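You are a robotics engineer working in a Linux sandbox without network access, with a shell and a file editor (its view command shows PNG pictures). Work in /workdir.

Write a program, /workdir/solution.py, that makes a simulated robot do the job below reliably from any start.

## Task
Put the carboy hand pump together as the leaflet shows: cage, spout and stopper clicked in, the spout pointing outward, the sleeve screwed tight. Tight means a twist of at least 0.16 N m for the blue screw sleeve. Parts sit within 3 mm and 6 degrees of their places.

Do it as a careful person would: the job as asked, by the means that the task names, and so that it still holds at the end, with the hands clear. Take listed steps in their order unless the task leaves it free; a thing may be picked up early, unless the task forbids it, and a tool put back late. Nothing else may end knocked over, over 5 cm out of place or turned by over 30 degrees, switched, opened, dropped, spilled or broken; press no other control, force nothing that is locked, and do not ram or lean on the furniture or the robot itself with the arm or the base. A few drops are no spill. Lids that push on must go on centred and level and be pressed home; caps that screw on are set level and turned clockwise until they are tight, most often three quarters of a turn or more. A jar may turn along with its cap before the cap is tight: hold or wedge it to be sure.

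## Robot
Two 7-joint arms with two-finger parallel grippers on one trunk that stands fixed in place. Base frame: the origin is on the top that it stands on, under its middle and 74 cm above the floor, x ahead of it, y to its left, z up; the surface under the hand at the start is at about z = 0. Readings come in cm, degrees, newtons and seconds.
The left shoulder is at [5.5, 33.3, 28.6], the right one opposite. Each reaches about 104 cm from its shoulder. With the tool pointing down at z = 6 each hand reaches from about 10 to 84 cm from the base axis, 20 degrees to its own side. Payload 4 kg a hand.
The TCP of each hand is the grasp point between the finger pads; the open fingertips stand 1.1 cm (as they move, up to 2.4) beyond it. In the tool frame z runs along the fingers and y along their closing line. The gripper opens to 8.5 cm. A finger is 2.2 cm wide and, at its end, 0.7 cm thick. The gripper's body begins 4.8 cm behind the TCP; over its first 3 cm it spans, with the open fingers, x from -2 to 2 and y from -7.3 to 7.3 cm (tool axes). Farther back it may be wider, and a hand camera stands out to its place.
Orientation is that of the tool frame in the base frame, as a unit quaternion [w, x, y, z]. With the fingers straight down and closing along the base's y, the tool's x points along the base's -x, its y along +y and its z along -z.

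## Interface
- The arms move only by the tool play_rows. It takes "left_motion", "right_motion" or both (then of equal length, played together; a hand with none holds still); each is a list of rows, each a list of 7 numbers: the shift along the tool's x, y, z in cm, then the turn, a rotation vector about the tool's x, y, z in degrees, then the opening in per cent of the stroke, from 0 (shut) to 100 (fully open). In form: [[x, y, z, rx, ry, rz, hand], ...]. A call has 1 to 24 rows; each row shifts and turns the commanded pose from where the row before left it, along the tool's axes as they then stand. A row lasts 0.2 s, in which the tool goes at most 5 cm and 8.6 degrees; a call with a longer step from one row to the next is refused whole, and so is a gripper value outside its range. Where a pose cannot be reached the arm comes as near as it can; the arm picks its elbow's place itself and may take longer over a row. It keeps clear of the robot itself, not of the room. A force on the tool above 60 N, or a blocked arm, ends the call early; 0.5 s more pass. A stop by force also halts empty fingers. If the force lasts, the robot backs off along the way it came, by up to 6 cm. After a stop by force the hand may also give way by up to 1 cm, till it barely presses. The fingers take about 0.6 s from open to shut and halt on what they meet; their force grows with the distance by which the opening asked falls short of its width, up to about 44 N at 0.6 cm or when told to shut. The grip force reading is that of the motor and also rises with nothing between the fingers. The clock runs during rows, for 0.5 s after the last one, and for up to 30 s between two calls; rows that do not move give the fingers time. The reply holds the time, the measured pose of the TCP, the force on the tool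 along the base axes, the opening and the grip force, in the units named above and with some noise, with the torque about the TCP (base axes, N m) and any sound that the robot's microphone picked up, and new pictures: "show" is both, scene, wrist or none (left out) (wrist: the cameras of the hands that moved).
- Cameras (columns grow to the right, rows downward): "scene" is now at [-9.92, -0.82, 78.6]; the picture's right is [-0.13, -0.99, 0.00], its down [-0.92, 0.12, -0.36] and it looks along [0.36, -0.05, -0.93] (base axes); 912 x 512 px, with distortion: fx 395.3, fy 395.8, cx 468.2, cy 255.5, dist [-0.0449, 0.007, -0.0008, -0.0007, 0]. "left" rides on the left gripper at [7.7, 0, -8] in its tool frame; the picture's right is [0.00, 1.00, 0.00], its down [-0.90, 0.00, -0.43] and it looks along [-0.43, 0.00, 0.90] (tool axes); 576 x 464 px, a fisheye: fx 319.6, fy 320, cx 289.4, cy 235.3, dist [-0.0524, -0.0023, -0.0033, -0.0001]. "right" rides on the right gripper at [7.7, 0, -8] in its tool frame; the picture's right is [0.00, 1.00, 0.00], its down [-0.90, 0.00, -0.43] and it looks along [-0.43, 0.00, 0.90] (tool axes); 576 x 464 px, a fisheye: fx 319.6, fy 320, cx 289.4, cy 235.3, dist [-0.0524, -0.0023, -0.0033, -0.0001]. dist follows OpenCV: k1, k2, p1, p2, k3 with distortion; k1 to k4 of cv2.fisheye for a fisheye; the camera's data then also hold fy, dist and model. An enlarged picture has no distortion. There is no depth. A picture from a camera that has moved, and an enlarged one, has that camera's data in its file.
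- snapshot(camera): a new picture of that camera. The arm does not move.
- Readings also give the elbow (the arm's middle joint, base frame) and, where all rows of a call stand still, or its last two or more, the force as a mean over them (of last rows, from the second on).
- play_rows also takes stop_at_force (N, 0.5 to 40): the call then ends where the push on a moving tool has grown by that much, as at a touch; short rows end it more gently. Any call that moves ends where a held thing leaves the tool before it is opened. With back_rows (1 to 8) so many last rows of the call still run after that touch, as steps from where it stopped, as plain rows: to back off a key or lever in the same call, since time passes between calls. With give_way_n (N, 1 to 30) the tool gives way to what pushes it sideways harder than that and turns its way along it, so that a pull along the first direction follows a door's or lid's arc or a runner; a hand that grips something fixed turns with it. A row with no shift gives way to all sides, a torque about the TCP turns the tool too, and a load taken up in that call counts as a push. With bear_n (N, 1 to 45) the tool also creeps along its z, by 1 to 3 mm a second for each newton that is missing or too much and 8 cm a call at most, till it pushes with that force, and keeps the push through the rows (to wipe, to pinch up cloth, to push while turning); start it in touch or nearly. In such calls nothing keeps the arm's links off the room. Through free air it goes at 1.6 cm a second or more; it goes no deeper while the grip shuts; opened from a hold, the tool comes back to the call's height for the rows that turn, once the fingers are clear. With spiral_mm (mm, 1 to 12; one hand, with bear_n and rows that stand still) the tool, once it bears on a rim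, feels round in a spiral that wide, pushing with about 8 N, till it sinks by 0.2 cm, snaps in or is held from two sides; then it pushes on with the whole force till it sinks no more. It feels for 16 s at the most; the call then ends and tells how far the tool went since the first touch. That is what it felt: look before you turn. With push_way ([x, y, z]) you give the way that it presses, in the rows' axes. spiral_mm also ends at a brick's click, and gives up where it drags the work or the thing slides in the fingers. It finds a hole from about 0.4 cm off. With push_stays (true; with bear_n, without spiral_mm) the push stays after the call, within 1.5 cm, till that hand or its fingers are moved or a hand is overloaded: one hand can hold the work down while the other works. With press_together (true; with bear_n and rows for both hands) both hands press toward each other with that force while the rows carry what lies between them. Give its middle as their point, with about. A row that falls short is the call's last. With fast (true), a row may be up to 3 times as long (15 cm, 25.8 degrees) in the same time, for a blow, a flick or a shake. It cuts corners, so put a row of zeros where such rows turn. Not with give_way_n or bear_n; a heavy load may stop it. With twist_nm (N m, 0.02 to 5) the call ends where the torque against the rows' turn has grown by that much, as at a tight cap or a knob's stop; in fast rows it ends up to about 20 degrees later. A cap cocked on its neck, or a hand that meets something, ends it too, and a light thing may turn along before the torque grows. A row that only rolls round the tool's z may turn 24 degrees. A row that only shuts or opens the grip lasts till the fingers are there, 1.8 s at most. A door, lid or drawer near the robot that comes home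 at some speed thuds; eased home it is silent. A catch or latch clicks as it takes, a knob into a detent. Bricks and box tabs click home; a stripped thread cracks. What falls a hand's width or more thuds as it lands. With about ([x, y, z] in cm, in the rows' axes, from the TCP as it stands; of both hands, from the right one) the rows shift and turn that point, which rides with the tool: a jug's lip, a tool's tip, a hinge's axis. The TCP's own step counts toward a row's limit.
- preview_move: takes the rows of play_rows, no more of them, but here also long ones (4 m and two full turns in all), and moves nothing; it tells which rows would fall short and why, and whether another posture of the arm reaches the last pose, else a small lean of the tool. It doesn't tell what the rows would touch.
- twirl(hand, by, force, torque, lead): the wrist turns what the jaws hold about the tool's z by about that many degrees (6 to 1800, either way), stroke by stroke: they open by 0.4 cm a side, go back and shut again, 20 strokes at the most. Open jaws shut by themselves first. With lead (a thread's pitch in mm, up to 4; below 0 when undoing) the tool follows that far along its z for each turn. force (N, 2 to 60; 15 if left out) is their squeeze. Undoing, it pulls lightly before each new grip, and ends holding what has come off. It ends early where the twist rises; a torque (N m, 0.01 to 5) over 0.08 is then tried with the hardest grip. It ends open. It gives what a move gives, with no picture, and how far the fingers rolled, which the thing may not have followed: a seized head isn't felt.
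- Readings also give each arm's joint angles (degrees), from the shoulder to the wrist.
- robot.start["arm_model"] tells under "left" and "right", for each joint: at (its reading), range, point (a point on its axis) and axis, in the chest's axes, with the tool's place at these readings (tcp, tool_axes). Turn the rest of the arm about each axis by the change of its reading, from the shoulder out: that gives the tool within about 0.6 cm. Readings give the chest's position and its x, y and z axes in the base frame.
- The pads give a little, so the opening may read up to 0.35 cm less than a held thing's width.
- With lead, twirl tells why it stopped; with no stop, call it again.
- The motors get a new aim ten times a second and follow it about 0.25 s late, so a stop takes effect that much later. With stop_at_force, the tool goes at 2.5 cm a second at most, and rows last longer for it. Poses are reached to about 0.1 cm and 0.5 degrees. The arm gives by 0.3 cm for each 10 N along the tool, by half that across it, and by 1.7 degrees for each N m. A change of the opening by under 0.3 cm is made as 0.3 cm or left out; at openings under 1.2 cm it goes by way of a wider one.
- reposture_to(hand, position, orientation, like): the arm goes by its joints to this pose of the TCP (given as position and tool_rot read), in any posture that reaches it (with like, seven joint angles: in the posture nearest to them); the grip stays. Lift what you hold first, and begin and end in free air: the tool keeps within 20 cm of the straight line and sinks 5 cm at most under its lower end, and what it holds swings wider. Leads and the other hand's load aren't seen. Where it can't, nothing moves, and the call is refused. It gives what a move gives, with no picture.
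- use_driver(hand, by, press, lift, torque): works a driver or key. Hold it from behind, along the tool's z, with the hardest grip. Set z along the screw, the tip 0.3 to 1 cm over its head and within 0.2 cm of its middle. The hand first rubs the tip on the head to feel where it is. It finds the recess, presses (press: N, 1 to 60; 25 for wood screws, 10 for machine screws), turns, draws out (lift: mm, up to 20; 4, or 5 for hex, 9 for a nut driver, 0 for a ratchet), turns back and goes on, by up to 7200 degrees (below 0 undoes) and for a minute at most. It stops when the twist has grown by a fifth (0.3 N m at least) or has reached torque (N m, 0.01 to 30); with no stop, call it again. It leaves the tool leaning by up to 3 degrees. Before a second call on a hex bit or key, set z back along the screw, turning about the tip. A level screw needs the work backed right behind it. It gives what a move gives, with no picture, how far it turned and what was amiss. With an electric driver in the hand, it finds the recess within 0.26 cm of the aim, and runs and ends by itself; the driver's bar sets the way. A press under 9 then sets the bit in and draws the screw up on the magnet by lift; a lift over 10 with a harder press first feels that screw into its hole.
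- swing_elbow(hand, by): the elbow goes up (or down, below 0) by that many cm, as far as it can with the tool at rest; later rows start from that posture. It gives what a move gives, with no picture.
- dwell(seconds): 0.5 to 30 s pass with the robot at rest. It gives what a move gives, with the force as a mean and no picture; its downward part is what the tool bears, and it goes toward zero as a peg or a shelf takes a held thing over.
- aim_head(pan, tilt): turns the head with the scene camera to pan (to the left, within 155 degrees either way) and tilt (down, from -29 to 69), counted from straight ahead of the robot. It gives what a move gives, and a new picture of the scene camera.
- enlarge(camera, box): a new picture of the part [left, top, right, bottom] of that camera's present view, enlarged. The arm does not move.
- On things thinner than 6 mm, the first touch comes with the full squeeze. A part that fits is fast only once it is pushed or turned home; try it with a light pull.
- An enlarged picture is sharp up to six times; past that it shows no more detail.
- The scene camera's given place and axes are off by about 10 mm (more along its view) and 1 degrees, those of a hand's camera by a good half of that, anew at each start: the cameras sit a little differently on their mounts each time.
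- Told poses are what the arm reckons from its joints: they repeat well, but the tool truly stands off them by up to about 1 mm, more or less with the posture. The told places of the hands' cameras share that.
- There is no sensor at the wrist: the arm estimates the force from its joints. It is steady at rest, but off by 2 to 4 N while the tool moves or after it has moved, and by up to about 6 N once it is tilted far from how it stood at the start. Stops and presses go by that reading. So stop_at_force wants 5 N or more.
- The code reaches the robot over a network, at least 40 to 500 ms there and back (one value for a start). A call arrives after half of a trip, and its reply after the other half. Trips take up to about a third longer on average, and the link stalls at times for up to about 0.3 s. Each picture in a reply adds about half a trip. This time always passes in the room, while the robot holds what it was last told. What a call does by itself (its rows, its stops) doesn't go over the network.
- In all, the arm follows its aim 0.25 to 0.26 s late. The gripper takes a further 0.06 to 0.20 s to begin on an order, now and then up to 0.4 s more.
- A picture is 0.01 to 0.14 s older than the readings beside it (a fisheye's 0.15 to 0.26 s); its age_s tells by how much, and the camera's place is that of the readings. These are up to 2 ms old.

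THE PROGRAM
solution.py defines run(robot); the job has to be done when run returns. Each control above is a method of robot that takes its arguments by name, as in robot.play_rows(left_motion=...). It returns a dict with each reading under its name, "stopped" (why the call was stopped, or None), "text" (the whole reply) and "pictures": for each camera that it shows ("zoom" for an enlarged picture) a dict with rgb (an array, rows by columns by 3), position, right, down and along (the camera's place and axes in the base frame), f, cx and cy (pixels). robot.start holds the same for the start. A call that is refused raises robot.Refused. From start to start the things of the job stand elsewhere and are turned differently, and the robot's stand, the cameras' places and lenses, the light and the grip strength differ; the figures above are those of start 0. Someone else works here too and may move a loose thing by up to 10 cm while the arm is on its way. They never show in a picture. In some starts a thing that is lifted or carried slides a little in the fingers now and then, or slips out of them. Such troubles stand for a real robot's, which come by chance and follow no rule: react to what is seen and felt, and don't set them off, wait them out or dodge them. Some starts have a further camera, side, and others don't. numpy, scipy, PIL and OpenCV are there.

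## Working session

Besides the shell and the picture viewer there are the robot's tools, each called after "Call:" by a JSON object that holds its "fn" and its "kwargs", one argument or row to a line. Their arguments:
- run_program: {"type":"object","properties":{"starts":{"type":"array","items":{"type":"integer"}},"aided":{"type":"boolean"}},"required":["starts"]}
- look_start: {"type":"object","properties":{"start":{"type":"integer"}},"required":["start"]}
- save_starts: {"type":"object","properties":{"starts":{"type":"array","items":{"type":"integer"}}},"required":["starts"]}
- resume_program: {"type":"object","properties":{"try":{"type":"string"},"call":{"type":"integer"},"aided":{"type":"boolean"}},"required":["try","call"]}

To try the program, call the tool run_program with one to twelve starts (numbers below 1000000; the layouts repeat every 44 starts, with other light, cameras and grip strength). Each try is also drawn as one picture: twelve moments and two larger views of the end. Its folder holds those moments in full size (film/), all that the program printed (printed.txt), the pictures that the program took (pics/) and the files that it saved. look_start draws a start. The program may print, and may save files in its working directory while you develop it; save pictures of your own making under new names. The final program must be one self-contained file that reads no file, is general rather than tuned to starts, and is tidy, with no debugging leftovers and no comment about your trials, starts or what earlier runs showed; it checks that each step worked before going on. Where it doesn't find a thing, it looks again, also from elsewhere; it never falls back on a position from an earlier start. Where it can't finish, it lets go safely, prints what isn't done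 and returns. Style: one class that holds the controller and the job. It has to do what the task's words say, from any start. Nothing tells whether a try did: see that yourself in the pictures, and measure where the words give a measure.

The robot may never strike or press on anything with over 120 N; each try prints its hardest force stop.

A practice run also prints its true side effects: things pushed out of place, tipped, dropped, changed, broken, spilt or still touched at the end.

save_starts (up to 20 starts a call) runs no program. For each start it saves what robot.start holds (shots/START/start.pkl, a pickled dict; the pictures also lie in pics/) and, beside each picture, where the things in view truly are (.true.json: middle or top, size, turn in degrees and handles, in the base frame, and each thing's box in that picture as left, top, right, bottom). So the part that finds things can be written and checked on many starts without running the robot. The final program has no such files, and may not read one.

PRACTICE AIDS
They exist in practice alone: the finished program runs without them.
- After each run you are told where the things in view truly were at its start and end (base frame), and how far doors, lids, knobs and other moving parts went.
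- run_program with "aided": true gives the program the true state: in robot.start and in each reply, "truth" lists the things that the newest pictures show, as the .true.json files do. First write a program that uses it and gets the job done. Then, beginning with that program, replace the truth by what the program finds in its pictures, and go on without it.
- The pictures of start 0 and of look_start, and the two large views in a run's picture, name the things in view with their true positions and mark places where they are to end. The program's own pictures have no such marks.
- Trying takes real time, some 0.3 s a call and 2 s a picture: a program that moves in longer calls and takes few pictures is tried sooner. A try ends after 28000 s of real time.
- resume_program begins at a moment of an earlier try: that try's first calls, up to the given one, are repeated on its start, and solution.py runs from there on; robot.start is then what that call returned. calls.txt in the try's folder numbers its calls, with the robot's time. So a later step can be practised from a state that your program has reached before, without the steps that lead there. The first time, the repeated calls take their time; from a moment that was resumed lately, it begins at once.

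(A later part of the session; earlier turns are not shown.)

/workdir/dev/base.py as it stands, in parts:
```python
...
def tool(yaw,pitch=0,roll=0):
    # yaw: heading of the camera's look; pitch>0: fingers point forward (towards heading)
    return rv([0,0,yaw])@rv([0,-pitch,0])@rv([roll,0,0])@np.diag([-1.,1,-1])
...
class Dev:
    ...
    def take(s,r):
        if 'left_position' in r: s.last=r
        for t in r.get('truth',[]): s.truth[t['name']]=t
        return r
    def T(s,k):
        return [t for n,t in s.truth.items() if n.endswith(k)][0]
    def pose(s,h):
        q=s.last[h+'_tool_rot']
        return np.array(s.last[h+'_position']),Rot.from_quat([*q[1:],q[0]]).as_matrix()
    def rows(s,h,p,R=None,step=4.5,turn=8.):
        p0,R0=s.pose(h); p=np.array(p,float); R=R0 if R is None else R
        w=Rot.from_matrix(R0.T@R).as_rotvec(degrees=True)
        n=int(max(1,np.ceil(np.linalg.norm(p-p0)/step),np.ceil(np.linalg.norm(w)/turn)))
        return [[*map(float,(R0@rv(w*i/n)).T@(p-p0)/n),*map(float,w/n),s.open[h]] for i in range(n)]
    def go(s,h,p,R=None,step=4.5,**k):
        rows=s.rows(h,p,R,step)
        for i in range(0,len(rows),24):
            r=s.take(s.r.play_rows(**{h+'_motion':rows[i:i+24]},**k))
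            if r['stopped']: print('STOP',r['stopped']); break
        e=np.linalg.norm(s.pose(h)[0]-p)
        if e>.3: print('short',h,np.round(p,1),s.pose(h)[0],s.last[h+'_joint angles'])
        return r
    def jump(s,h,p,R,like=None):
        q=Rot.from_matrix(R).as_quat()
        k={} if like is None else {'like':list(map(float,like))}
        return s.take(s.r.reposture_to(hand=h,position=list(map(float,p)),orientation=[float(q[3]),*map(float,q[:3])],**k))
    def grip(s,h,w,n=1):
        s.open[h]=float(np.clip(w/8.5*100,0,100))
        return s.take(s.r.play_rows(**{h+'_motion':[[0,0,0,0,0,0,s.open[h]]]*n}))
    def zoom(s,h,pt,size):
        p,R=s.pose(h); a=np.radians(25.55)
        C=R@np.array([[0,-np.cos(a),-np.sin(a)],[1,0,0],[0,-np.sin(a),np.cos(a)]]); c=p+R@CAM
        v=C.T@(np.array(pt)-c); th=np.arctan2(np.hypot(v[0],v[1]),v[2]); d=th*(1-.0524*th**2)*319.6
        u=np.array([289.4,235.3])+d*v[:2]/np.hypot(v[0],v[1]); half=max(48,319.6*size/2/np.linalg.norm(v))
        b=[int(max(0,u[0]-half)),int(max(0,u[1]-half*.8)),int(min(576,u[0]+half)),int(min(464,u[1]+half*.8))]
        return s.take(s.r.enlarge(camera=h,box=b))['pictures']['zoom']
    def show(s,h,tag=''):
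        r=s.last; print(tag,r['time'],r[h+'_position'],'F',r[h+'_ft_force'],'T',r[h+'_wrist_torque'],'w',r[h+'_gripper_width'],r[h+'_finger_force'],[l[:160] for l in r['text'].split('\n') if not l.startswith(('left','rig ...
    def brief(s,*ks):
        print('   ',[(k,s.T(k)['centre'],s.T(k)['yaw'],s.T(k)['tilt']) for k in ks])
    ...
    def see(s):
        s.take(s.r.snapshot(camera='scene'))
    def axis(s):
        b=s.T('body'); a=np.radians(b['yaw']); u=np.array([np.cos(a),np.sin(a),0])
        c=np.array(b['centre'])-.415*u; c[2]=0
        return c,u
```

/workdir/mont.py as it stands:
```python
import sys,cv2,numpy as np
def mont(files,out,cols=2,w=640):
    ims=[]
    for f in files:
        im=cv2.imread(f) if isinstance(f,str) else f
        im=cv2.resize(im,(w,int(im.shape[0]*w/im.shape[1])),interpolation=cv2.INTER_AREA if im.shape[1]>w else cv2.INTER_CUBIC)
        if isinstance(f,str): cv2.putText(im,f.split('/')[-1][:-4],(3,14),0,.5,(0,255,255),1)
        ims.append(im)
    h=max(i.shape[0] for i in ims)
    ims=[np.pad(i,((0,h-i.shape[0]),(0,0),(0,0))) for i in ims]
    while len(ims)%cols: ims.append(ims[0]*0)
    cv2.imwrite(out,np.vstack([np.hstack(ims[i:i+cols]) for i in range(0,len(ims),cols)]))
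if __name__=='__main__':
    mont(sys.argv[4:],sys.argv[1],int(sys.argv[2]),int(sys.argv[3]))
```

Call:
{"fn": "run_program", "kwargs": {
  "starts": [6],
  "aided": true
}}

```text
start 6: the program ran to its end; ended at 184 s after 116 calls; force stops 0; side effects: cp sleeve is still touched; picture: runs/009_start6/film.png
truly, at the start (base frame, cm): hand pump body middle [30.2, 1.5, 3.7], turned 115.0 degrees; red mushroom valve middle [26.1, 26.2, 1.4], turned 109.0 degrees; pale blue bellows middle [34.9, 30.5, 2.7], turned -173.0 degrees; white push top middle [22.2, -14.7, 2.3], turned -32.0 degrees; white valve cage middle [21.8, 27.0, 1.7], turned 80.0 degrees; blue screw sleeve middle [34.6, -17.3, 3.1], turned -12.0 degrees; white spout middle [30.7, -24.1, 4.6], turned 2.0 degrees; red vent stopper middle [23.2, -23.4, 1.2], turned 23.0 degrees; hand pump leaflet middle [53.7, 5.2, 13.3], turned -87.0 degrees; valve parts tray middle [28.7, 28.2, 0.7], turned -91.0 degrees; spout parts tray middle [29.2, -19.4, 2.5], turned -88.0 degrees
truly, at the end (base frame, cm): hand pump body middle [30.3, 1.5, 3.7], turned 115.0 degrees; red mushroom valve middle [30.4, 1.1, 7.1], turned 108.0 degrees; pale blue bellows middle [30.4, 1.1, 8.3], turned -173.0 degrees; white push top middle [30.4, 1.1, 11.7], turned -32.0 degrees; white valve cage middle [30.5, 1.1, 7.3], turned 80.0 degrees; blue screw sleeve middle [30.5, 1.1, 9.6], turned -12.0 degrees; white spout middle [30.7, -24.1, 4.6], turned 2.0 degrees; red vent stopper middle [23.2, -23.2, 1.2], turned 74.0 degrees; hand pump leaflet middle [53.7, 5.2, 13.3], turned -87.0 degrees; spout parts tray middle [29.2, -19.4, 2.5], turned -88.0 degrees; valve parts tray middle [28.7,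 28.2, 0.7], turned -91.0 degrees
05, -0.06, -0.01] w 0.0 27.6 ["stopped in row 7 (right hand): the force on the tool changed by as much as was asked; the commanded pose now lies on the row's line, as far along as the tool go"]
bear15 76.2 [30.45, 1.24, 11.09] F [-2.1, -1.7, 14.5] T [-0.04, 0.02, -0.04] w 0.0 27.9 []
bear20 77.7 [30.46, 1.24, 10.98] F [-2.9, -3.0, 20.1] T [-0.08, 0.12, 0.01] w 0.0 27.3 ['heard: snap']
    [('cage', [30.4, 1.2, 7.3], 79.0, 0), ('body', [30.3, 1.5, 3.7], 115.0, 0)]
bellows 95.3 [34.88, 30.57, 5.15] F [-0.1, -0.6, 0.4] T [0.11, -0.25, -0.03] w 4.45 37.9 []
    [('bellows', [30.6, 1.1, 11.7], -173.0, 0), ('body', [30.3, 1.5, 3.7], 115.0, 0)]
touch 108.4 [30.56, 1.16, 10.73] F [-0.3, -0.4, 1.9] T [0.27, -0.01, -0.16] w 4.45 38.0 ["stopped in row 20 (right hand): the force on the tool changed by as much as was asked; the commanded pose now lies on the row's line, as far along as the tool g"]
bottom z 5.973370900728012
bear 110.0 [30.57, 1.17, 10.72] F [-1.0, -1.5, 8.2] T [0.19, 0.04, -0.16] w 4.45 37.2 []
bottom z 5.9633709007280125
    [('bellows', [30.6, 1.1, 8.3], -173.0, 0), ('body', [30.4, 1.5, 3.7], 115.0, 0)]
top 135.8 [22.19, -14.69, 4.72] F [1.0, -0.6, 0.3] T [0.12, 0.02, -0.04] w 4.08 37.4 []
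    [('top', [30.6, 1.2, 13.3], -32.0, 0), ('body', [30.4, 1.5, 3.7], 115.0, 0)]
touch 149.0 [30.58, 1.09, 14.12] F [1.5, -0.5, -0.1] T [-0.04, 0.09, 0.16] w 4.08 37.9 ["stopped in row 18 (left hand): the force on the tool changed by as much as was asked; the commanded pose now lies on the row's line, as far along as the tool go"]
bottom z 9.894131385784355
bear 150.5 [30.59, 1.08, 14.11] F [0.7, -1.0, 8.0] T [0.12, 0.18, 0.13] w 4.08 38.6 []
bottom z 9.884131385784354
    [('top', [30.7, 1.1, 11.7], -32.0, 0), ('body', [30.4, 1.5, 3.7], 115.0, 0)]
sleeve 167.4 [34.67, -17.35, 5.13] F [1.5, -1.9, -0.4] T [0.34, 0.11, -0.08] w 6.01 37.8 []
    [('sleeve', [30.5, 1.1, 16.9], -12.0, 0), ('body', [30.4, 1.5, 3.7], 115.0, 0)]
touch 181.3 [30.5, 1.14, 11.66] F [1.5, -1.1, 0.9] T [0.28, 0.12, 0.09] w 6.01 37.9 ["stopped in row 20 (left hand): the force on the tool changed by as much as was asked; the commanded pose now lies on the row's line, as far along as the tool go"]
bottom z 6.988360914811983
bear 182.8 [30.55, 1.14, 11.64] F [0.0, 0.5, 9.8] T [0.25, 0.17, -0.02] w 6.01 37.8 []
bottom z 6.968360914811983
    [('sleeve', [30.5, 1.1, 9.6], -12.0, 0), ('body', [30.3, 1.5, 3.7], 115.0, 0), ('top', [30.4, 1.1, 11.6], -32.0, 0), ('bellows', [30.4, 1.1, 8.3], -173.0, 0)]
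```

```bash
cd /workdir; R=$(ls -d runs/* | tail -1); echo $R; cut -c1-220 $R/printed.txt; tail -1 $R/calls.txt;  python3 mont.py m.png 5 380 $R/pics/*_zoom.png
```

```text
runs/009_start6
valve 21.9 [26.13, 26.21, 3.93] F [0.0, 0.0, 0.9] T [0.07, -0.03, -0.07] w 1.2 38.0 []
    [('valve', [30.3, 1.1, 9.0], 109.0, 2), ('body', [30.2, 1.5, 3.7], 115.0, 0)]
touch 34.3 [30.36, 1.16, 9.61] F [-0.4, -0.5, 1.9] T [0.19, 0.0, -0.01] w 1.2 38.0 ["stopped in row 19 (right hand): the force on the tool changed by as much as was asked; the commanded pose now lies on the row's line, a
bottom z 6.109999999999999
bear 35.9 [30.38, 1.19, 9.61] F [-1.2, -1.7, 8.1] T [0.09, 0.05, -0.01] w 1.2 37.7 []
bottom z 6.109999999999999
    [('valve', [30.3, 1.1, 7.1], 108.0, 0), ('body', [30.2, 1.5, 3.7], 115.0, 0)]
cage 54.0 [21.68, 27.09, 4.21] F [-0.2, 1.0, 0.2] T [-0.09, -0.12, -0.02] w 2.89 37.7 []
    [('cage', [30.4, 1.1, 10.4], 79.0, 0), ('body', [30.2, 1.5, 3.7], 115.0, 0)]
touch 66.5 [30.43, 1.19, 9.93] F [-0.5, -0.3, 1.2] T [0.11, -0.2, -0.12] w 2.89 38.0 ["stopped in row 19 (right hand): the force on the tool changed by as much as was asked; the commanded pose now lies on the row's line,
bottom z 6.10131104684179
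bear 68.0 [30.44, 1.19, 9.92] F [-1.6, -0.4, 8.6] T [0.11, -0.16, -0.13] w 2.89 38.0 []
bottom z 6.09131104684179
tip 74.7 [30.41, 1.18, 11.15] F [-0.1, -0.2, 1.1] T [0.05, -0.06, -0.01] w 0.0 27.6 ["stopped in row 7 (right hand): the force on the tool changed by as much as was asked; the commanded pose now lies on the row's line, a
bear15 76.2 [30.45, 1.24, 11.09] F [-2.1, -1.7, 14.5] T [-0.04, 0.02, -0.04] w 0.0 27.9 []
bear20 77.7 [30.46, 1.24, 10.98] F [-2.9, -3.0, 20.1] T [-0.08, 0.12, 0.01] w 0.0 27.3 ['heard: snap']
    [('cage', [30.4, 1.2, 7.3], 79.0, 0), ('body', [30.3, 1.5, 3.7], 115.0, 0)]
bellows 95.3 [34.88, 30.57, 5.15] F [-0.1, -0.6, 0.4] T [0.11, -0.25, -0.03] w 4.45 37.9 []
    [('bellows', [30.6, 1.1, 11.7], -173.0, 0), ('body', [30.3, 1.5, 3.7], 115.0, 0)]
touch 108.4 [30.56, 1.16, 10.73] F [-0.3, -0.4, 1.9] T [0.27, -0.01, -0.16] w 4.45 38.0 ["stopped in row 20 (right hand): the force on the tool changed by as much as was asked; the commanded pose now lies on the row's li
bottom z 5.973370900728012
bear 110.0 [30.57, 1.17, 10.72] F [-1.0, -1.5, 8.2] T [0.19, 0.04, -0.16] w 4.45 37.2 []
bottom z 5.9633709007280125
    [('bellows', [30.6, 1.1, 8.3], -173.0, 0), ('body', [30.4, 1.5, 3.7], 115.0, 0)]
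top 135.8 [22.19, -14.69, 4.72] F [1.0, -0.6, 0.3] T [0.12, 0.02, -0.04] w 4.08 37.4 []
    [('top', [30.6, 1.2, 13.3], -32.0, 0), ('body', [30.4, 1.5, 3.7], 115.0, 0)]
touch 149.0 [30.58, 1.09, 14.12] F [1.5, -0.5, -0.1] T [-0.04, 0.09, 0.16] w 4.08 37.9 ["stopped in row 18 (left hand): the force on the tool changed by as much as was asked; the commanded pose now lies on the row's line
bottom z 9.894131385784355
bear 150.5 [30.59, 1.08, 14.11] F [0.7, -1.0, 8.0] T [0.12, 0.18, 0.13] w 4.08 38.6 []
bottom z 9.884131385784354
    [('top', [30.7, 1.1, 11.7], -32.0, 0), ('body', [30.4, 1.5, 3.7], 115.0, 0)]
sleeve 167.4 [34.67, -17.35, 5.13] F [1.5, -1.9, -0.4] T [0.34, 0.11, -0.08] w 6.01 37.8 []
    [('sleeve', [30.5, 1.1, 16.9], -12.0, 0), ('body', [30.4, 1.5, 3.7], 115.0, 0)]
touch 181.3 [30.5, 1.14, 11.66] F [1.5, -1.1, 0.9] T [0.28, 0.12, 0.09] w 6.01 37.9 ["stopped in row 20 (left hand): the force on the tool changed by as much as was asked; the commanded pose now lies on the row's line, a
bottom z 6.988360914811983
bear 182.8 [30.55, 1.14, 11.64] F [0.0, 0.5, 9.8] T [0.25, 0.17, -0.02] w 6.01 37.8 []
bottom z 6.968360914811983
    [('sleeve', [30.5, 1.1, 9.6], -12.0, 0), ('body', [30.3, 1.5, 3.7], 115.0, 0), ('top', [30.4, 1.1, 11.6], -32.0, 0), ('bellows', [30.4, 1.1, 8.3], -173.0, 0)]
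116 183.2 s enlarge
```

View /workdir/m.png

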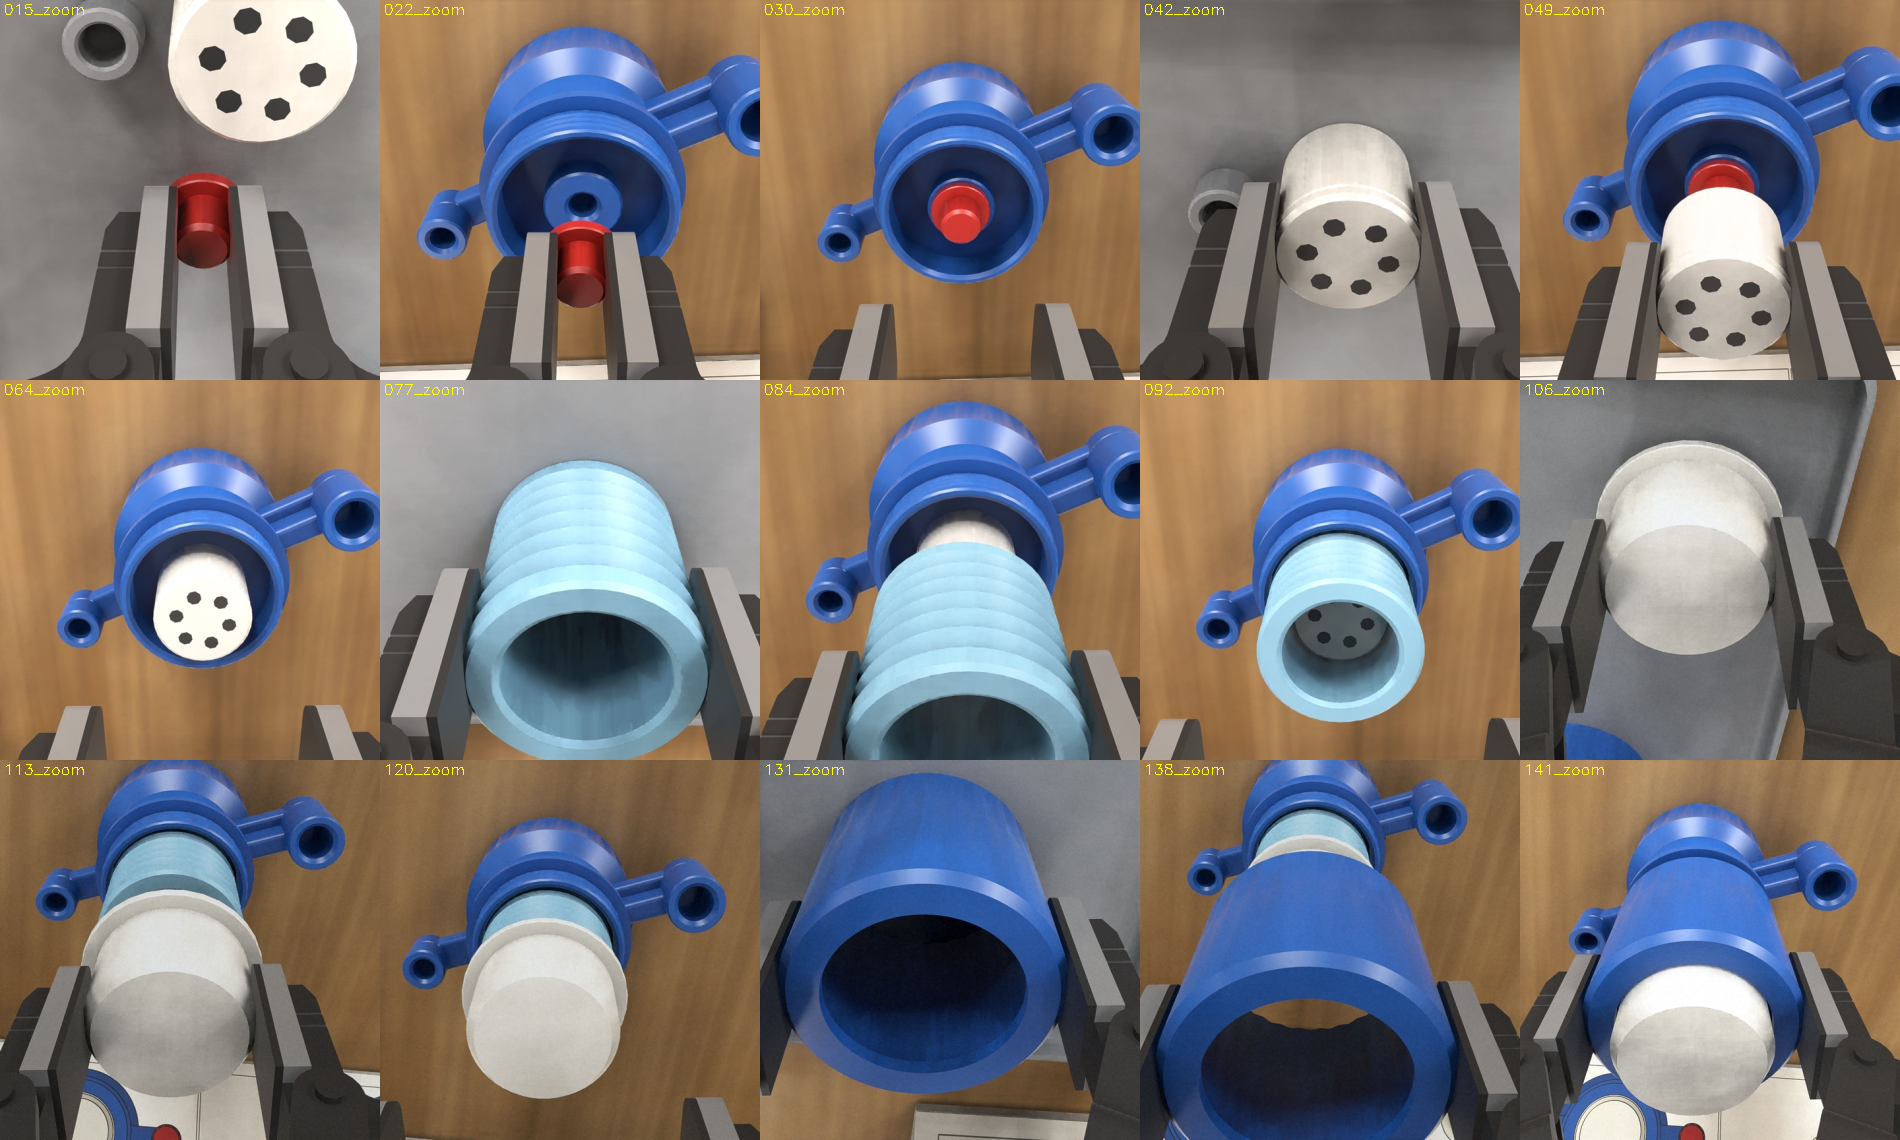

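```bash
cd /workdir/dev; cat > e5.py <<'E'
def run(robot):
    d=Dev(robot); h='left'; d.open[h]=0
    print(d.last['left_joint angles'])
    def roll(a,n,**k):
        r=d.take(robot.play_rows(left_motion=[[0,0,0,0,0,a/n,d.open[h]]]*n,**k)); d.show(h,f'roll{a}'); return r
    d.grip(h,7.2); d.see(); d.brief('sleeve','body'); roll(-200,10); print(d.last['left_joint angles']); d.grip(h,0)
    for i in range(8):
        roll(35,3,bear_n=6); d.see(); d.brief('sleeve','body')
    d.grip(h,7.2); roll(-280,14); d.grip(h,0)
    for i in range(8):
        roll(35,3,bear_n=6); d.see(); d.brief('sleeve','body')
E
cat base.py e5.py > ../solution.py
```

```text
(no output)
```

Call:
{"fn": "resume_program", "kwargs": {
  "try": "009_start6",
  "call": 115,
  "aided": true
}}

```text
start 6: the program ran to its end; ended at 237 s after 39 calls; force stops 0; side effects: cp sleeve is still touched; picture: runs/010_start6/film.png
truly, at the start (base frame, cm): hand pump body middle [30.2, 1.5, 3.7], turned 115.0 degrees; red mushroom valve middle [26.1, 26.2, 1.4], turned 109.0 degrees; pale blue bellows middle [34.9, 30.5, 2.7], turned -173.0 degrees; white push top middle [22.2, -14.7, 2.3], turned -32.0 degrees; white valve cage middle [21.8, 27.0, 1.7], turned 80.0 degrees; blue screw sleeve middle [34.6, -17.3, 3.1], turned -12.0 degrees; white spout middle [30.7, -24.1, 4.6], turned 2.0 degrees; red vent stopper middle [23.2, -23.4, 1.2], turned 23.0 degrees; hand pump leaflet middle [53.7, 5.2, 13.3], turned -87.0 degrees; valve parts tray middle [28.7, 28.2, 0.7], turned -91.0 degrees; spout parts tray middle [29.2, -19.4, 2.5], turned -88.0 degrees
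truly, at the end (base frame, cm): hand pump body middle [30.6, 1.4, 3.7], turned 93.0 degrees; red mushroom valve middle [30.6, 1.0, 7.1], turned 88.0 degrees; pale blue bellows middle [30.6, 1.0, 8.3], turned 165.0 degrees; white push top middle [30.6, 1.0, 11.7], turned -55.0 degrees; white valve cage middle [30.6, 1.0, 7.3], turned 57.0 degrees; blue screw sleeve middle [30.6, 1.0, 9.2], turned 176.0 degrees; white spout middle [30.7, -24.1, 4.6], turned 2.0 degrees; red vent stopper middle [23.2, -23.2, 1.2], turned 74.0 degrees; hand pump leaflet middle [53.7, 5.2, 13.3], turned -87.0 degrees; spout parts tray middle [29.2, -19.4, 2.5], turned -88.0 degrees; valve parts tray middle [28.7, 28.2, 0.7], turned -91.0 degrees
 [30.59, 1.11, 11.22] F [-0.3, -0.4, 8.3] T [0.18, -0.28, 0.02] w 6.01 37.9 []
    [('sleeve', [30.6, 1.2, 9.5], -117.0, 0), ('body', [30.4, 1.5, 3.7], 112.0, 0)]
roll35 199.9 [30.57, 1.11, 11.19] F [1.3, -1.8, 8.6] T [0.28, -0.24, -0.18] w 6.01 37.7 []
    [('sleeve', [30.6, 1.2, 9.5], -151.0, 0), ('body', [30.4, 1.5, 3.7], 111.0, 0)]
roll35 202.3 [30.61, 1.08, 11.18] F [0.8, -0.7, 6.1] T [-0.05, -0.21, -0.09] w 6.01 38.0 []
    [('sleeve', [30.7, 1.1, 9.4], 173.0, 0), ('body', [30.5, 1.5, 3.7], 110.0, 0)]
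roll35 204.6 [30.58, 1.09, 11.15] F [2.0, -1.5, 4.4] T [-0.17, -0.22, 0.01] w 6.01 38.3 []
    [('sleeve', [30.7, 1.1, 9.4], 138.0, 0), ('body', [30.6, 1.5, 3.7], 107.0, 0)]
roll35 207.1 [30.6, 1.08, 11.12] F [1.4, -1.0, 5.5] T [0.14, -0.04, -0.13] w 6.01 38.1 []
    [('sleeve', [30.7, 1.0, 9.4], 103.0, 0), ('body', [30.6, 1.4, 3.7], 106.0, 0)]
roll35 208.9 [30.59, 0.99, 11.13] F [1.8, -1.0, 8.0] T [-0.01, -0.05, -0.03] w 6.01 37.2 []
    [('sleeve', [30.6, 0.9, 9.4], 96.0, 1), ('body', [30.6, 1.3, 3.7], 105.0, 1)]
roll-280 216.2 [30.55, 1.12, 10.81] F [0.2, -1.9, -0.2] T [0.12, -0.06, -0.09] w 7.28 0.1 []
roll35 219.9 [30.68, 1.16, 10.84] F [3.9, -0.9, 4.7] T [0.0, -0.09, -0.04] w 5.95 37.8 []
    [('sleeve', [30.6, 1.1, 9.3], 61.0, 0), ('body', [30.6, 1.5, 3.7], 101.0, 0)]
roll35 222.3 [30.67, 1.13, 10.82] F [-0.3, -1.6, 3.5] T [0.17, -0.48, 0.05] w 5.95 37.7 []
    [('sleeve', [30.6, 1.1, 9.3], 26.0, 0), ('body', [30.6, 1.5, 3.7], 101.0, 0)]
roll35 224.7 [30.68, 1.12, 10.8] F [2.2, -1.7, 6.3] T [0.13, -0.25, -0.04] w 5.95 38.2 []
    [('sleeve', [30.6, 1.2, 9.3], -9.0, 0), ('body', [30.6, 1.6, 3.7], 99.0, 0)]
roll35 227.0 [30.65, 1.1, 10.8] F [1.7, 0.8, 7.9] T [-0.13, 0.13, -0.06] w 5.95 37.9 []
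    [('sleeve', [30.6, 1.2, 9.3], -44.0, 0), ('body', [30.6, 1.5, 3.7], 99.0, 0)]
roll35 229.4 [30.66, 1.09, 10.77] F [1.0, -0.2, 6.6] T [-0.43, -0.04, -0.02] w 5.95 37.8 []
    [('sleeve', [30.7, 1.1, 9.2], -79.0, 0), ('body', [30.6, 1.5, 3.7], 96.0, 0)]
roll35 231.7 [30.66, 1.08, 10.7] F [1.9, 0.1, 6.9] T [-0.1, 0.3, -0.08] w 5.95 37.9 []
    [('sleeve', [30.7, 1.1, 9.2], -114.0, 0), ('body', [30.7, 1.5, 3.7], 95.0, 0)]
roll35 234.3 [30.66, 1.1, 10.67] F [2.5, -2.2, 4.5] T [0.19, 0.07, -0.07] w 5.95 37.5 []
    [('sleeve', [30.7, 1.1, 9.2], -150.0, 0), ('body', [30.7, 1.5, 3.7], 95.0, 0)]
roll35 236.6 [30.58, 1.02, 10.67] F [0.8, -1.7, 5.5] T [0.01, 0.07, -0.1] w 5.95 37.6 []
    [('sleeve', [30.6, 1.0, 9.2], 176.0, 0), ('body', [30.6, 1.4, 3.7], 93.0, 0)]
```

```bash
cd /workdir; R=$(ls -d runs/* | tail -1); echo $R; cut -c1-220 $R/printed.txt | head -30
```

```text
runs/010_start6
[-106.2, -31.4, -144.5, 109.6, -24.4, 47.3, 145.1]
    [('sleeve', [30.4, 1.2, 9.6], -12.0, 0), ('body', [30.3, 1.5, 3.7], 115.0, 0)]
roll-200 189.0 [30.55, 1.15, 11.25] F [0.6, 0.5, -0.1] T [-0.17, -0.17, -0.02] w 7.2 0.1 []
[-82.7, -69.3, -82.5, 109.4, -67.7, 89.8, -16.6]
roll35 192.7 [30.58, 1.1, 11.29] F [1.3, 0.5, 4.0] T [0.11, 0.16, -0.11] w 6.01 37.8 []
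    [('sleeve', [30.5, 1.1, 9.5], -47.0, 0), ('body', [30.4, 1.4, 3.7], 114.0, 0)]
roll35 195.1 [30.58, 1.09, 11.27] F [-0.5, -0.4, 3.7] T [0.2, -0.27, -0.03] w 6.01 37.4 []
    [('sleeve', [30.5, 1.1, 9.5], -82.0, 0), ('body', [30.4, 1.5, 3.7], 113.0, 0)]
roll35 197.5 [30.59, 1.11, 11.22] F [-0.3, -0.4, 8.3] T [0.18, -0.28, 0.02] w 6.01 37.9 []
    [('sleeve', [30.6, 1.2, 9.5], -117.0, 0), ('body', [30.4, 1.5, 3.7], 112.0, 0)]
roll35 199.9 [30.57, 1.11, 11.19] F [1.3, -1.8, 8.6] T [0.28, -0.24, -0.18] w 6.01 37.7 []
    [('sleeve', [30.6, 1.2, 9.5], -151.0, 0), ('body', [30.4, 1.5, 3.7], 111.0, 0)]
roll35 202.3 [30.61, 1.08, 11.18] F [0.8, -0.7, 6.1] T [-0.05, -0.21, -0.09] w 6.01 38.0 []
    [('sleeve', [30.7, 1.1, 9.4], 173.0, 0), ('body', [30.5, 1.5, 3.7], 110.0, 0)]
roll35 204.6 [30.58, 1.09, 11.15] F [2.0, -1.5, 4.4] T [-0.17, -0.22, 0.01] w 6.01 38.3 []
    [('sleeve', [30.7, 1.1, 9.4], 138.0, 0), ('body', [30.6, 1.5, 3.7], 107.0, 0)]
roll35 207.1 [30.6, 1.08, 11.12] F [1.4, -1.0, 5.5] T [0.14, -0.04, -0.13] w 6.01 38.1 []
    [('sleeve', [30.7, 1.0, 9.4], 103.0, 0), ('body', [30.6, 1.4, 3.7], 106.0, 0)]
roll35 208.9 [30.59, 0.99, 11.13] F [1.8, -1.0, 8.0] T [-0.01, -0.05, -0.03] w 6.01 37.2 []
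    [('sleeve', [30.6, 0.9, 9.4], 96.0, 1), ('body', [30.6, 1.3, 3.7], 105.0, 1)]
roll-280 216.2 [30.55, 1.12, 10.81] F [0.2, -1.9, -0.2] T [0.12, -0.06, -0.09] w 7.28 0.1 []
roll35 219.9 [30.68, 1.16, 10.84] F [3.9, -0.9, 4.7] T [0.0, -0.09, -0.04] w 5.95 37.8 []
    [('sleeve', [30.6, 1.1, 9.3], 61.0, 0), ('body', [30.6, 1.5, 3.7], 101.0, 0)]
roll35 222.3 [30.67, 1.13, 10.82] F [-0.3, -1.6, 3.5] T [0.17, -0.48, 0.05] w 5.95 37.7 []
    [('sleeve', [30.6, 1.1, 9.3], 26.0, 0), ('body', [30.6, 1.5, 3.7], 101.0, 0)]
roll35 224.7 [30.68, 1.12, 10.8] F [2.2, -1.7, 6.3] T [0.13, -0.25, -0.04] w 5.95 38.2 []
    [('sleeve', [30.6, 1.2, 9.3], -9.0, 0), ('body', [30.6, 1.6, 3.7], 99.0, 0)]
roll35 227.0 [30.65, 1.1, 10.8] F [1.7, 0.8, 7.9] T [-0.13, 0.13, -0.06] w 5.95 37.9 []
    [('sleeve', [30.6, 1.2, 9.3], -44.0, 0), ('body', [30.6, 1.5, 3.7], 99.0, 0)]
roll35 229.4 [30.66, 1.09, 10.77] F [1.0, -0.2, 6.6] T [-0.43, -0.04, -0.02] w 5.95 37.8 []
```

```bash
cd /workdir/dev; cat > e6.py <<'E'
def run(robot):
    d=Dev(robot); h='left'; d.open[h]=0
    def roll(a,n,**k):
        r=d.take(robot.play_rows(left_motion=[[0,0,0,0,0,a/n,d.open[h]]]*n,**k)); d.show(h,f'roll{a}'); return r
    d.see(); a,u=d.axis()
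    o='right'; d.grip(o,0)
    az=-65; e=np.array([np.cos(np.radians(az)),np.sin(np.radians(az)),0])
    R=tool(az+180,45); tip=a+e*5.2+[0,0,4.2]; p=tip-R[:,2]*2.4
    az=-130; e=np.array([np.cos(np.radians(az)),np.sin(np.radians(az)),0])
    R=tool(-70+180,45); tip=a+e*4.9+[0,0,4.2]; p=tip-R[:,2]*2.4
    print(robot.preview_move(right_motion=d.rows(o,p-R[:,2]*10,R,step=100,turn=400))['text'][:600])
    d.jump(o,p-R[:,2]*16,R); print(d.last['right_joint angles'])
    d.go(o,p,R,step=2); d.show(o,'wedge'); print(d.last['right_joint angles'])
    d.see(); robot.enlarge(camera='scene',box=[380,150,600,330])
    for i in range(3):
        r=d.take(robot.twirl(hand=h,by=400,force=30,torque=0.3,lead=3)); d.show(h,'twirl'); print([l for l in r['text'].split('\n') if not l.startswith(('left_','right_','chest','head','time'))], {k:v for k,v in r.items() if not k.startswith(('left_','right_','chest','head','time','text','truth'))}); d.see(); d.brief('sleeve','body'); d.show(o,'wedge')
    robot.enlarge(camera='scene',box=[380,150,600,330])
E
cat base.py e6.py > ../solution.py; tail -1 ../runs/010_start6/calls.txt
```

```text
154 237.0 s snapshot
```

Call:
{"fn": "resume_program", "kwargs": {
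  "try": "010_start6",
  "call": 154,
  "aided": true
}}

```text
start 6: the program ran to its end; ended at 386 s after 14 calls; force stops 0; side effects: cp top is still touched; cp sleeve is still touched; picture: runs/011_start6/film.png
truly, at the start (base frame, cm): hand pump body middle [30.2, 1.5, 3.7], turned 115.0 degrees; red mushroom valve middle [26.1, 26.2, 1.4], turned 109.0 degrees; pale blue bellows middle [34.9, 30.5, 2.7], turned -173.0 degrees; white push top middle [22.2, -14.7, 2.3], turned -32.0 degrees; white valve cage middle [21.8, 27.0, 1.7], turned 80.0 degrees; blue screw sleeve middle [34.6, -17.3, 3.1], turned -12.0 degrees; white spout middle [30.7, -24.1, 4.6], turned 2.0 degrees; red vent stopper middle [23.2, -23.4, 1.2], turned 23.0 degrees; hand pump leaflet middle [53.7, 5.2, 13.3], turned -87.0 degrees; valve parts tray middle [28.7, 28.2, 0.7], turned -91.0 degrees; spout parts tray middle [29.2, -19.4, 2.5], turned -88.0 degrees
truly, at the end (base frame, cm): hand pump body middle [33.0, -0.4, 3.7], turned -25.0 degrees; white push top middle [32.6, -0.2, 11.7], turned -172.0 degrees; blue screw sleeve middle [32.7, -0.3, 8.7], turned -150.0 degrees; white spout middle [30.7, -24.1, 4.6], turned 2.0 degrees; red vent stopper middle [23.2, -23.2, 1.2], turned 74.0 degrees; spout parts tray middle [29.2, -19.4, 2.5], turned -88.0 degrees; hand pump leaflet middle [53.7, 5.2, 13.3], turned -87.0 degrees; valve parts tray middle [28.7, 28.2, 0.7], turned -91.0 degrees
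right hand would fall short: row 1 (row 1: joint 6, 7 at its end (1 is at the shoulder); short by 1.6 cm and 6.0 degrees; another posture of the arm reaches the last pose)
[11.0, 26.3, 20.5, 125.8, -51.6, 68.8, -23.2]
wedge 251.7 [28.02, -4.42, 5.85] F [0.1, -0.5, 1.4] T [-0.04, -0.02, 0.05] w 0.0 30.6 []
[22.0, 43.5, 9.5, 133.9, -83.3, 51.8, -3.5]
twirl 337.0 [30.56, 0.81, 11.88] F [1.3, 0.1, 1.6] T [0.01, 0.01, -0.25] w 8.53 0.0 ['stopped: the force on the tool changed by as much as was asked; the commanded pose is now the measured one', 'fingers rolled: 302.0', 'strokes: 4']
['stopped: the force on the tool changed by as much as was asked; the commanded pose is now the measured one', 'fingers rolled: 302.0', 'strokes: 4'] {'stopped': 'the force on the tool changed by as much as was asked; the commanded pose is now the measured one', 'fingers rolled': 302.0, 'strokes': 4, 'pictures': {}}
    [('sleeve', [31.2, 0.5, 8.9], -138.0, 0), ('body', [31.3, 0.9, 3.7], 83.0, 0)]
wedge 337.0 [28.06, -4.51, 5.56] F [-1.0, -0.6, 0.8] T [-0.11, -0.2, -0.28] w 0.0 30.3 ['stopped: the force on the tool changed by as much as was asked; the commanded pose is now the measured one', 'fingers rolled: 302.0', 'strokes: 4']
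twirl 381.4 [31.75, -0.3, 13.3] F [1.4, -0.6, -0.2] T [-0.02, -0.05, -0.08] w 4.91 36.5 ['fingers rolled: 341.0', 'strokes: 3', 'stopped: the grip shut on nothing']
['fingers rolled: 341.0', 'strokes: 3', 'stopped: the grip shut on nothing'] {'stopped': 'the grip shut on nothing', 'fingers rolled': 341.0, 'strokes': 3, 'pictures': {}}
    [('sleeve', [32.7, -0.3, 8.7], -150.0, 0), ('body', [33.0, -0.4, 3.7], -25.0, 0)]
wedge 381.4 [28.05, -4.48, 5.58] F [-1.2, 0.1, 1.2] T [0.14, -0.14, -0.23] w 0.0 30.3 ['fingers rolled: 341.0', 'strokes: 3', 'stopped: the grip shut on nothing']
twirl 384.4 [31.75, -0.3, 13.31] F [1.3, -0.5, -0.2] T [-0.03, -0.03, -0.09] w 4.91 36.0 ['fingers rolled: 0.0', 'strokes: 0', 'stopped: the jaws are shut, and hold nothing']
['fingers rolled: 0.0', 'strokes: 0', 'stopped: the jaws are shut, and hold nothing'] {'stopped': 'the jaws are shut, and hold nothing', 'fingers rolled': 0.0, 'strokes': 0, 'pictures': {}}
    [('sleeve', [32.7, -0.3, 8.7], -150.0, 0), ('body', [33.0, -0.4, 3.7], -25.0, 0)]
wedge 384.4 [28.05, -4.48, 5.58] F [-1.2, 0.2, 1.3] T [0.11, -0.16, -0.24] w 0.0 30.2 ['fingers rolled: 0.0', 'strokes: 0', 'stopped: the jaws are shut, and hold nothing']
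```

```bash
cd /workdir; R=$(ls -d runs/* | tail -1); echo $R; cut -c1-700 $R/printed.txt | head -9;  python3 mont.py m.png 2 700 $(ls $R/pics/*_zoom.png | tail -2)
```

```text
runs/011_start6
right hand would fall short: row 1 (row 1: joint 6, 7 at its end (1 is at the shoulder); short by 1.6 cm and 6.0 degrees; another posture of the arm reaches the last pose)
[11.0, 26.3, 20.5, 125.8, -51.6, 68.8, -23.2]
wedge 251.7 [28.02, -4.42, 5.85] F [0.1, -0.5, 1.4] T [-0.04, -0.02, 0.05] w 0.0 30.6 []
[22.0, 43.5, 9.5, 133.9, -83.3, 51.8, -3.5]
twirl 337.0 [30.56, 0.81, 11.88] F [1.3, 0.1, 1.6] T [0.01, 0.01, -0.25] w 8.53 0.0 ['stopped: the force on the tool changed by as much as was asked; the commanded pose is now the measured one', 'fingers rolled: 302.0', 'strokes: 4']
['stopped: the force on the tool changed by as much as was asked; the commanded pose is now the measured one', 'fingers rolled: 302.0', 'strokes: 4'] {'stopped': 'the force on the tool changed by as much as was asked; the commanded pose is now the measured one', 'fingers rolled': 302.0, 'strokes': 4, 'pictures': {}}
    [('sleeve', [31.2, 0.5, 8.9], -138.0, 0), ('body', [31.3, 0.9, 3.7], 83.0, 0)]
wedge 337.0 [28.06, -4.51, 5.56] F [-1.0, -0.6, 0.8] T [-0.11, -0.2, -0.28] w 0.0 30.3 ['stopped: the force on the tool changed by as much as was asked; the commanded pose is now the measured one', 'fingers rolled: 302.0', 'strokes: 4']
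twirl 381.4 [31.75, -0.3, 13.3] F [1.4, -0.6, -0.2] T [-0.02, -0.05, -0.08] w 4.91 36.5 ['fingers rolled: 341.0', 'strokes: 3', 'stopped: the grip shut on nothing']
```

View /workdir/m.png

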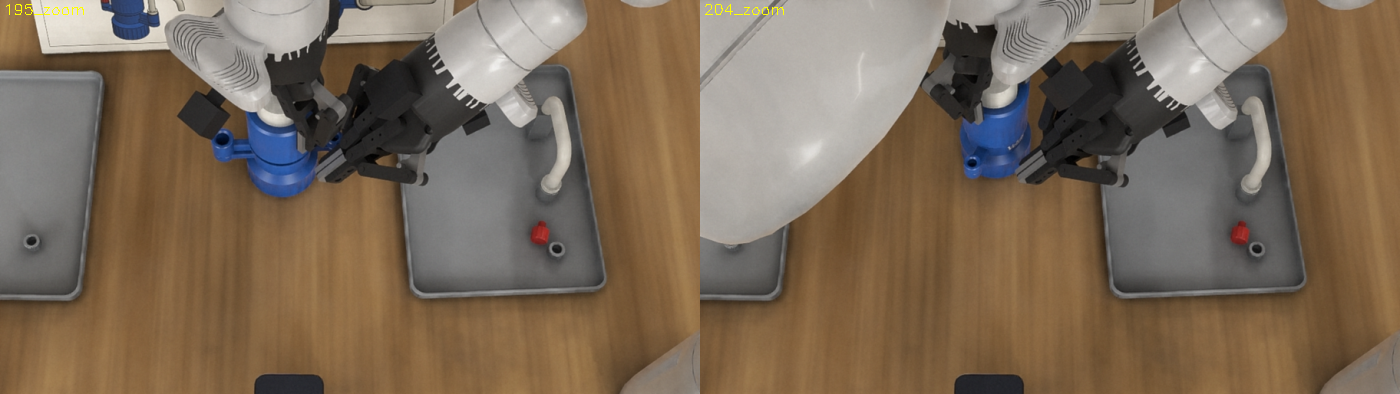

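```bash
cd /workdir/dev; cat > e7.py <<'E'
def run(robot):
    d=Dev(robot); h='left'; d.open[h]=0
    def roll(a,n,dz=0,**k):
        r=d.take(robot.play_rows(left_motion=[[0,0,dz/n,0,0,a/n,d.open[h]]]*n,**k)); d.show(h,f'roll{a}'); return r
    for j in range(3):
        d.grip(h,7.2); roll(-240,10); d.go(h,[30.6,1.05,11.3]); d.grip(h,0)
        for i in range(2):
            roll(120,6,dz=.1,twist_nm=.3); d.see(); d.brief('sleeve','body')
    d.grip(h,7.2); roll(-240,10); d.go(h,[30.6,1.05,11.3]); d.grip(h,0)
    d.see(); b=d.T('body')['yaw']; roll((b-110)%360,12); d.see(); d.brief('sleeve','body')
E
cat base.py e7.py > ../solution.py
```

```text
(no output)
```

Call:
{"fn": "resume_program", "kwargs": {
  "try": "010_start6",
  "call": 154,
  "aided": true
}}

```text
start 6: the program ran to its end; ended at 298 s after 31 calls; force stops 0; side effects: cp sleeve is still touched; picture: runs/012_start6/film.png
truly, at the start (base frame, cm): hand pump body middle [30.2, 1.5, 3.7], turned 115.0 degrees; red mushroom valve middle [26.1, 26.2, 1.4], turned 109.0 degrees; pale blue bellows middle [34.9, 30.5, 2.7], turned -173.0 degrees; white push top middle [22.2, -14.7, 2.3], turned -32.0 degrees; white valve cage middle [21.8, 27.0, 1.7], turned 80.0 degrees; blue screw sleeve middle [34.6, -17.3, 3.1], turned -12.0 degrees; white spout middle [30.7, -24.1, 4.6], turned 2.0 degrees; red vent stopper middle [23.2, -23.4, 1.2], turned 23.0 degrees; hand pump leaflet middle [53.7, 5.2, 13.3], turned -87.0 degrees; valve parts tray middle [28.7, 28.2, 0.7], turned -91.0 degrees; spout parts tray middle [29.2, -19.4, 2.5], turned -88.0 degrees
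truly, at the end (base frame, cm): hand pump body middle [30.2, 1.3, 3.7], turned 133.0 degrees; white push top middle [30.6, 1.1, 11.7], turned -14.0 degrees; blue screw sleeve middle [30.5, 1.0, 8.8], turned 107.0 degrees; white spout middle [30.7, -24.1, 4.6], turned 2.0 degrees; red vent stopper middle [23.2, -23.2, 1.2], turned 74.0 degrees; hand pump leaflet middle [53.7, 5.2, 13.3], turned -87.0 degrees; spout parts tray middle [29.2, -19.4, 2.5], turned -88.0 degrees; valve parts tray middle [28.7, 28.2, 0.7], turned -91.0 degrees
roll-240 243.4 [30.53, 1.15, 10.32] F [1.1, -0.2, 0.7] T [-0.1, 0.03, -0.15] w 7.23 0.0 []
roll120 248.9 [30.62, 1.05, 11.34] F [0.6, -0.8, 2.5] T [0.3, -0.21, -0.24] w 6.01 37.9 []
    [('sleeve', [30.6, 1.0, 9.0], 56.0, 0), ('body', [30.7, 1.4, 3.7], 77.0, 0)]
roll120 251.3 [30.64, 1.01, 11.32] F [0.3, -1.7, 2.5] T [0.2, -0.22, -0.2] w 6.01 37.7 ['stopped in row 3 (left hand): the torque grew by the amount asked; the commanded pose is now the measured one']
    [('sleeve', [30.6, 1.0, 9.0], 14.0, 0), ('body', [30.6, 1.3, 3.7], 80.0, 0)]
roll-240 257.9 [30.68, 1.04, 11.26] F [-0.4, -1.8, 2.0] T [0.19, -0.37, -0.13] w 7.2 0.1 []
roll120 263.9 [30.55, 1.0, 11.3] F [0.8, -2.2, 2.5] T [0.06, -0.18, -0.04] w 5.93 37.0 []
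    [('sleeve', [30.5, 1.0, 8.9], -107.0, 0), ('body', [30.7, 1.3, 3.7], 59.0, 0)]
roll120 267.2 [30.55, 0.97, 11.21] F [0.4, -3.8, 3.1] T [0.36, -0.23, 0.04] w 5.93 37.6 []
    [('sleeve', [30.6, 1.0, 8.8], 133.0, 0), ('body', [30.8, 1.3, 3.7], 50.0, 0)]
roll-240 273.5 [30.5, 0.98, 11.08] F [1.9, -1.5, 0.1] T [0.28, 0.14, 0.08] w 7.23 0.1 []
roll120 279.9 [30.68, 1.05, 11.28] F [1.2, -1.9, 1.9] T [0.11, 0.08, -0.24] w 5.95 37.5 []
    [('sleeve', [30.7, 1.1, 8.8], 13.0, 0), ('body', [31.0, 1.0, 3.7], -17.0, 0)]
roll120 282.5 [30.63, 1.08, 11.25] F [0.3, -2.9, 1.1] T [0.14, -0.01, 0.02] w 5.95 37.9 ['stopped in row 3 (left hand): the torque grew by the amount asked; the commanded pose is now the measured one']
    [('sleeve', [30.6, 1.1, 8.8], -22.0, 0), ('body', [31.0, 1.0, 3.7], -19.0, 0)]
roll-240 288.9 [30.7, 1.09, 11.21] F [0.5, -1.8, 1.5] T [0.09, -0.04, -0.01] w 7.23 0.1 []
roll231.0 297.0 [30.52, 1.04, 11.33] F [2.0, -2.0, 0.6] T [0.43, 0.08, -0.09] w 6.01 37.6 []
    [('sleeve', [30.5, 1.0, 8.8], 107.0, 0), ('body', [30.2, 1.3, 3.7], 133.0, 0)]
```

```bash
cd /workdir/dev; cat > e8.py <<'E'
def run(robot):
    d=Dev(robot); h='left'; d.open[h]=0
    def roll(a,n,dz=0,**k):
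        r=d.take(robot.play_rows(left_motion=[[0,0,dz/n,0,0,a/n,d.open[h]]]*n,**k)); return r
    roll(23,2); d.see(); a,u=d.axis(); b=d.T('body')['yaw']
    d.grip(h,7.2); roll(-200,10); d.go(h,[a[0],a[1],11.3]); print(d.last['left_joint angles'])
    o='right'; d.grip(o,3.5)
    R=tool(b,45); tip=a-u*4.87+[0,0,4.7]+R[:,2]*.8; p=tip-R[:,2]*2.4
    d.jump(o,p-R[:,2]*16,R); print(d.last['right_joint angles'])
    d.go(o,p-R[:,2]*3,R); d.zoom(o,tip,10); d.go(o,p,R,step=2); d.grip(o,0); d.show(o,'hold'); print(d.last['right_joint angles'])
    d.grip(h,0); d.see(); d.brief('sleeve','body')
    for i in range(36):
        r=roll(6,1); r=d.take(robot.dwell(seconds=.5)); R=d.pose(h)[1]
        if i%3==0: d.see()
        print(i,round(np.degrees(np.arctan2(-R[1,0],-R[0,0])),1),'Tz',r['left_wrist_torque'][2],'Fo',r['right_ft_force'],d.T('sleeve')['yaw'],d.T('sleeve')['centre'][2],d.T('body')['yaw'],'crack' in r['text'])
E
cat base.py e8.py > ../solution.py
```

```text
(no output)
```

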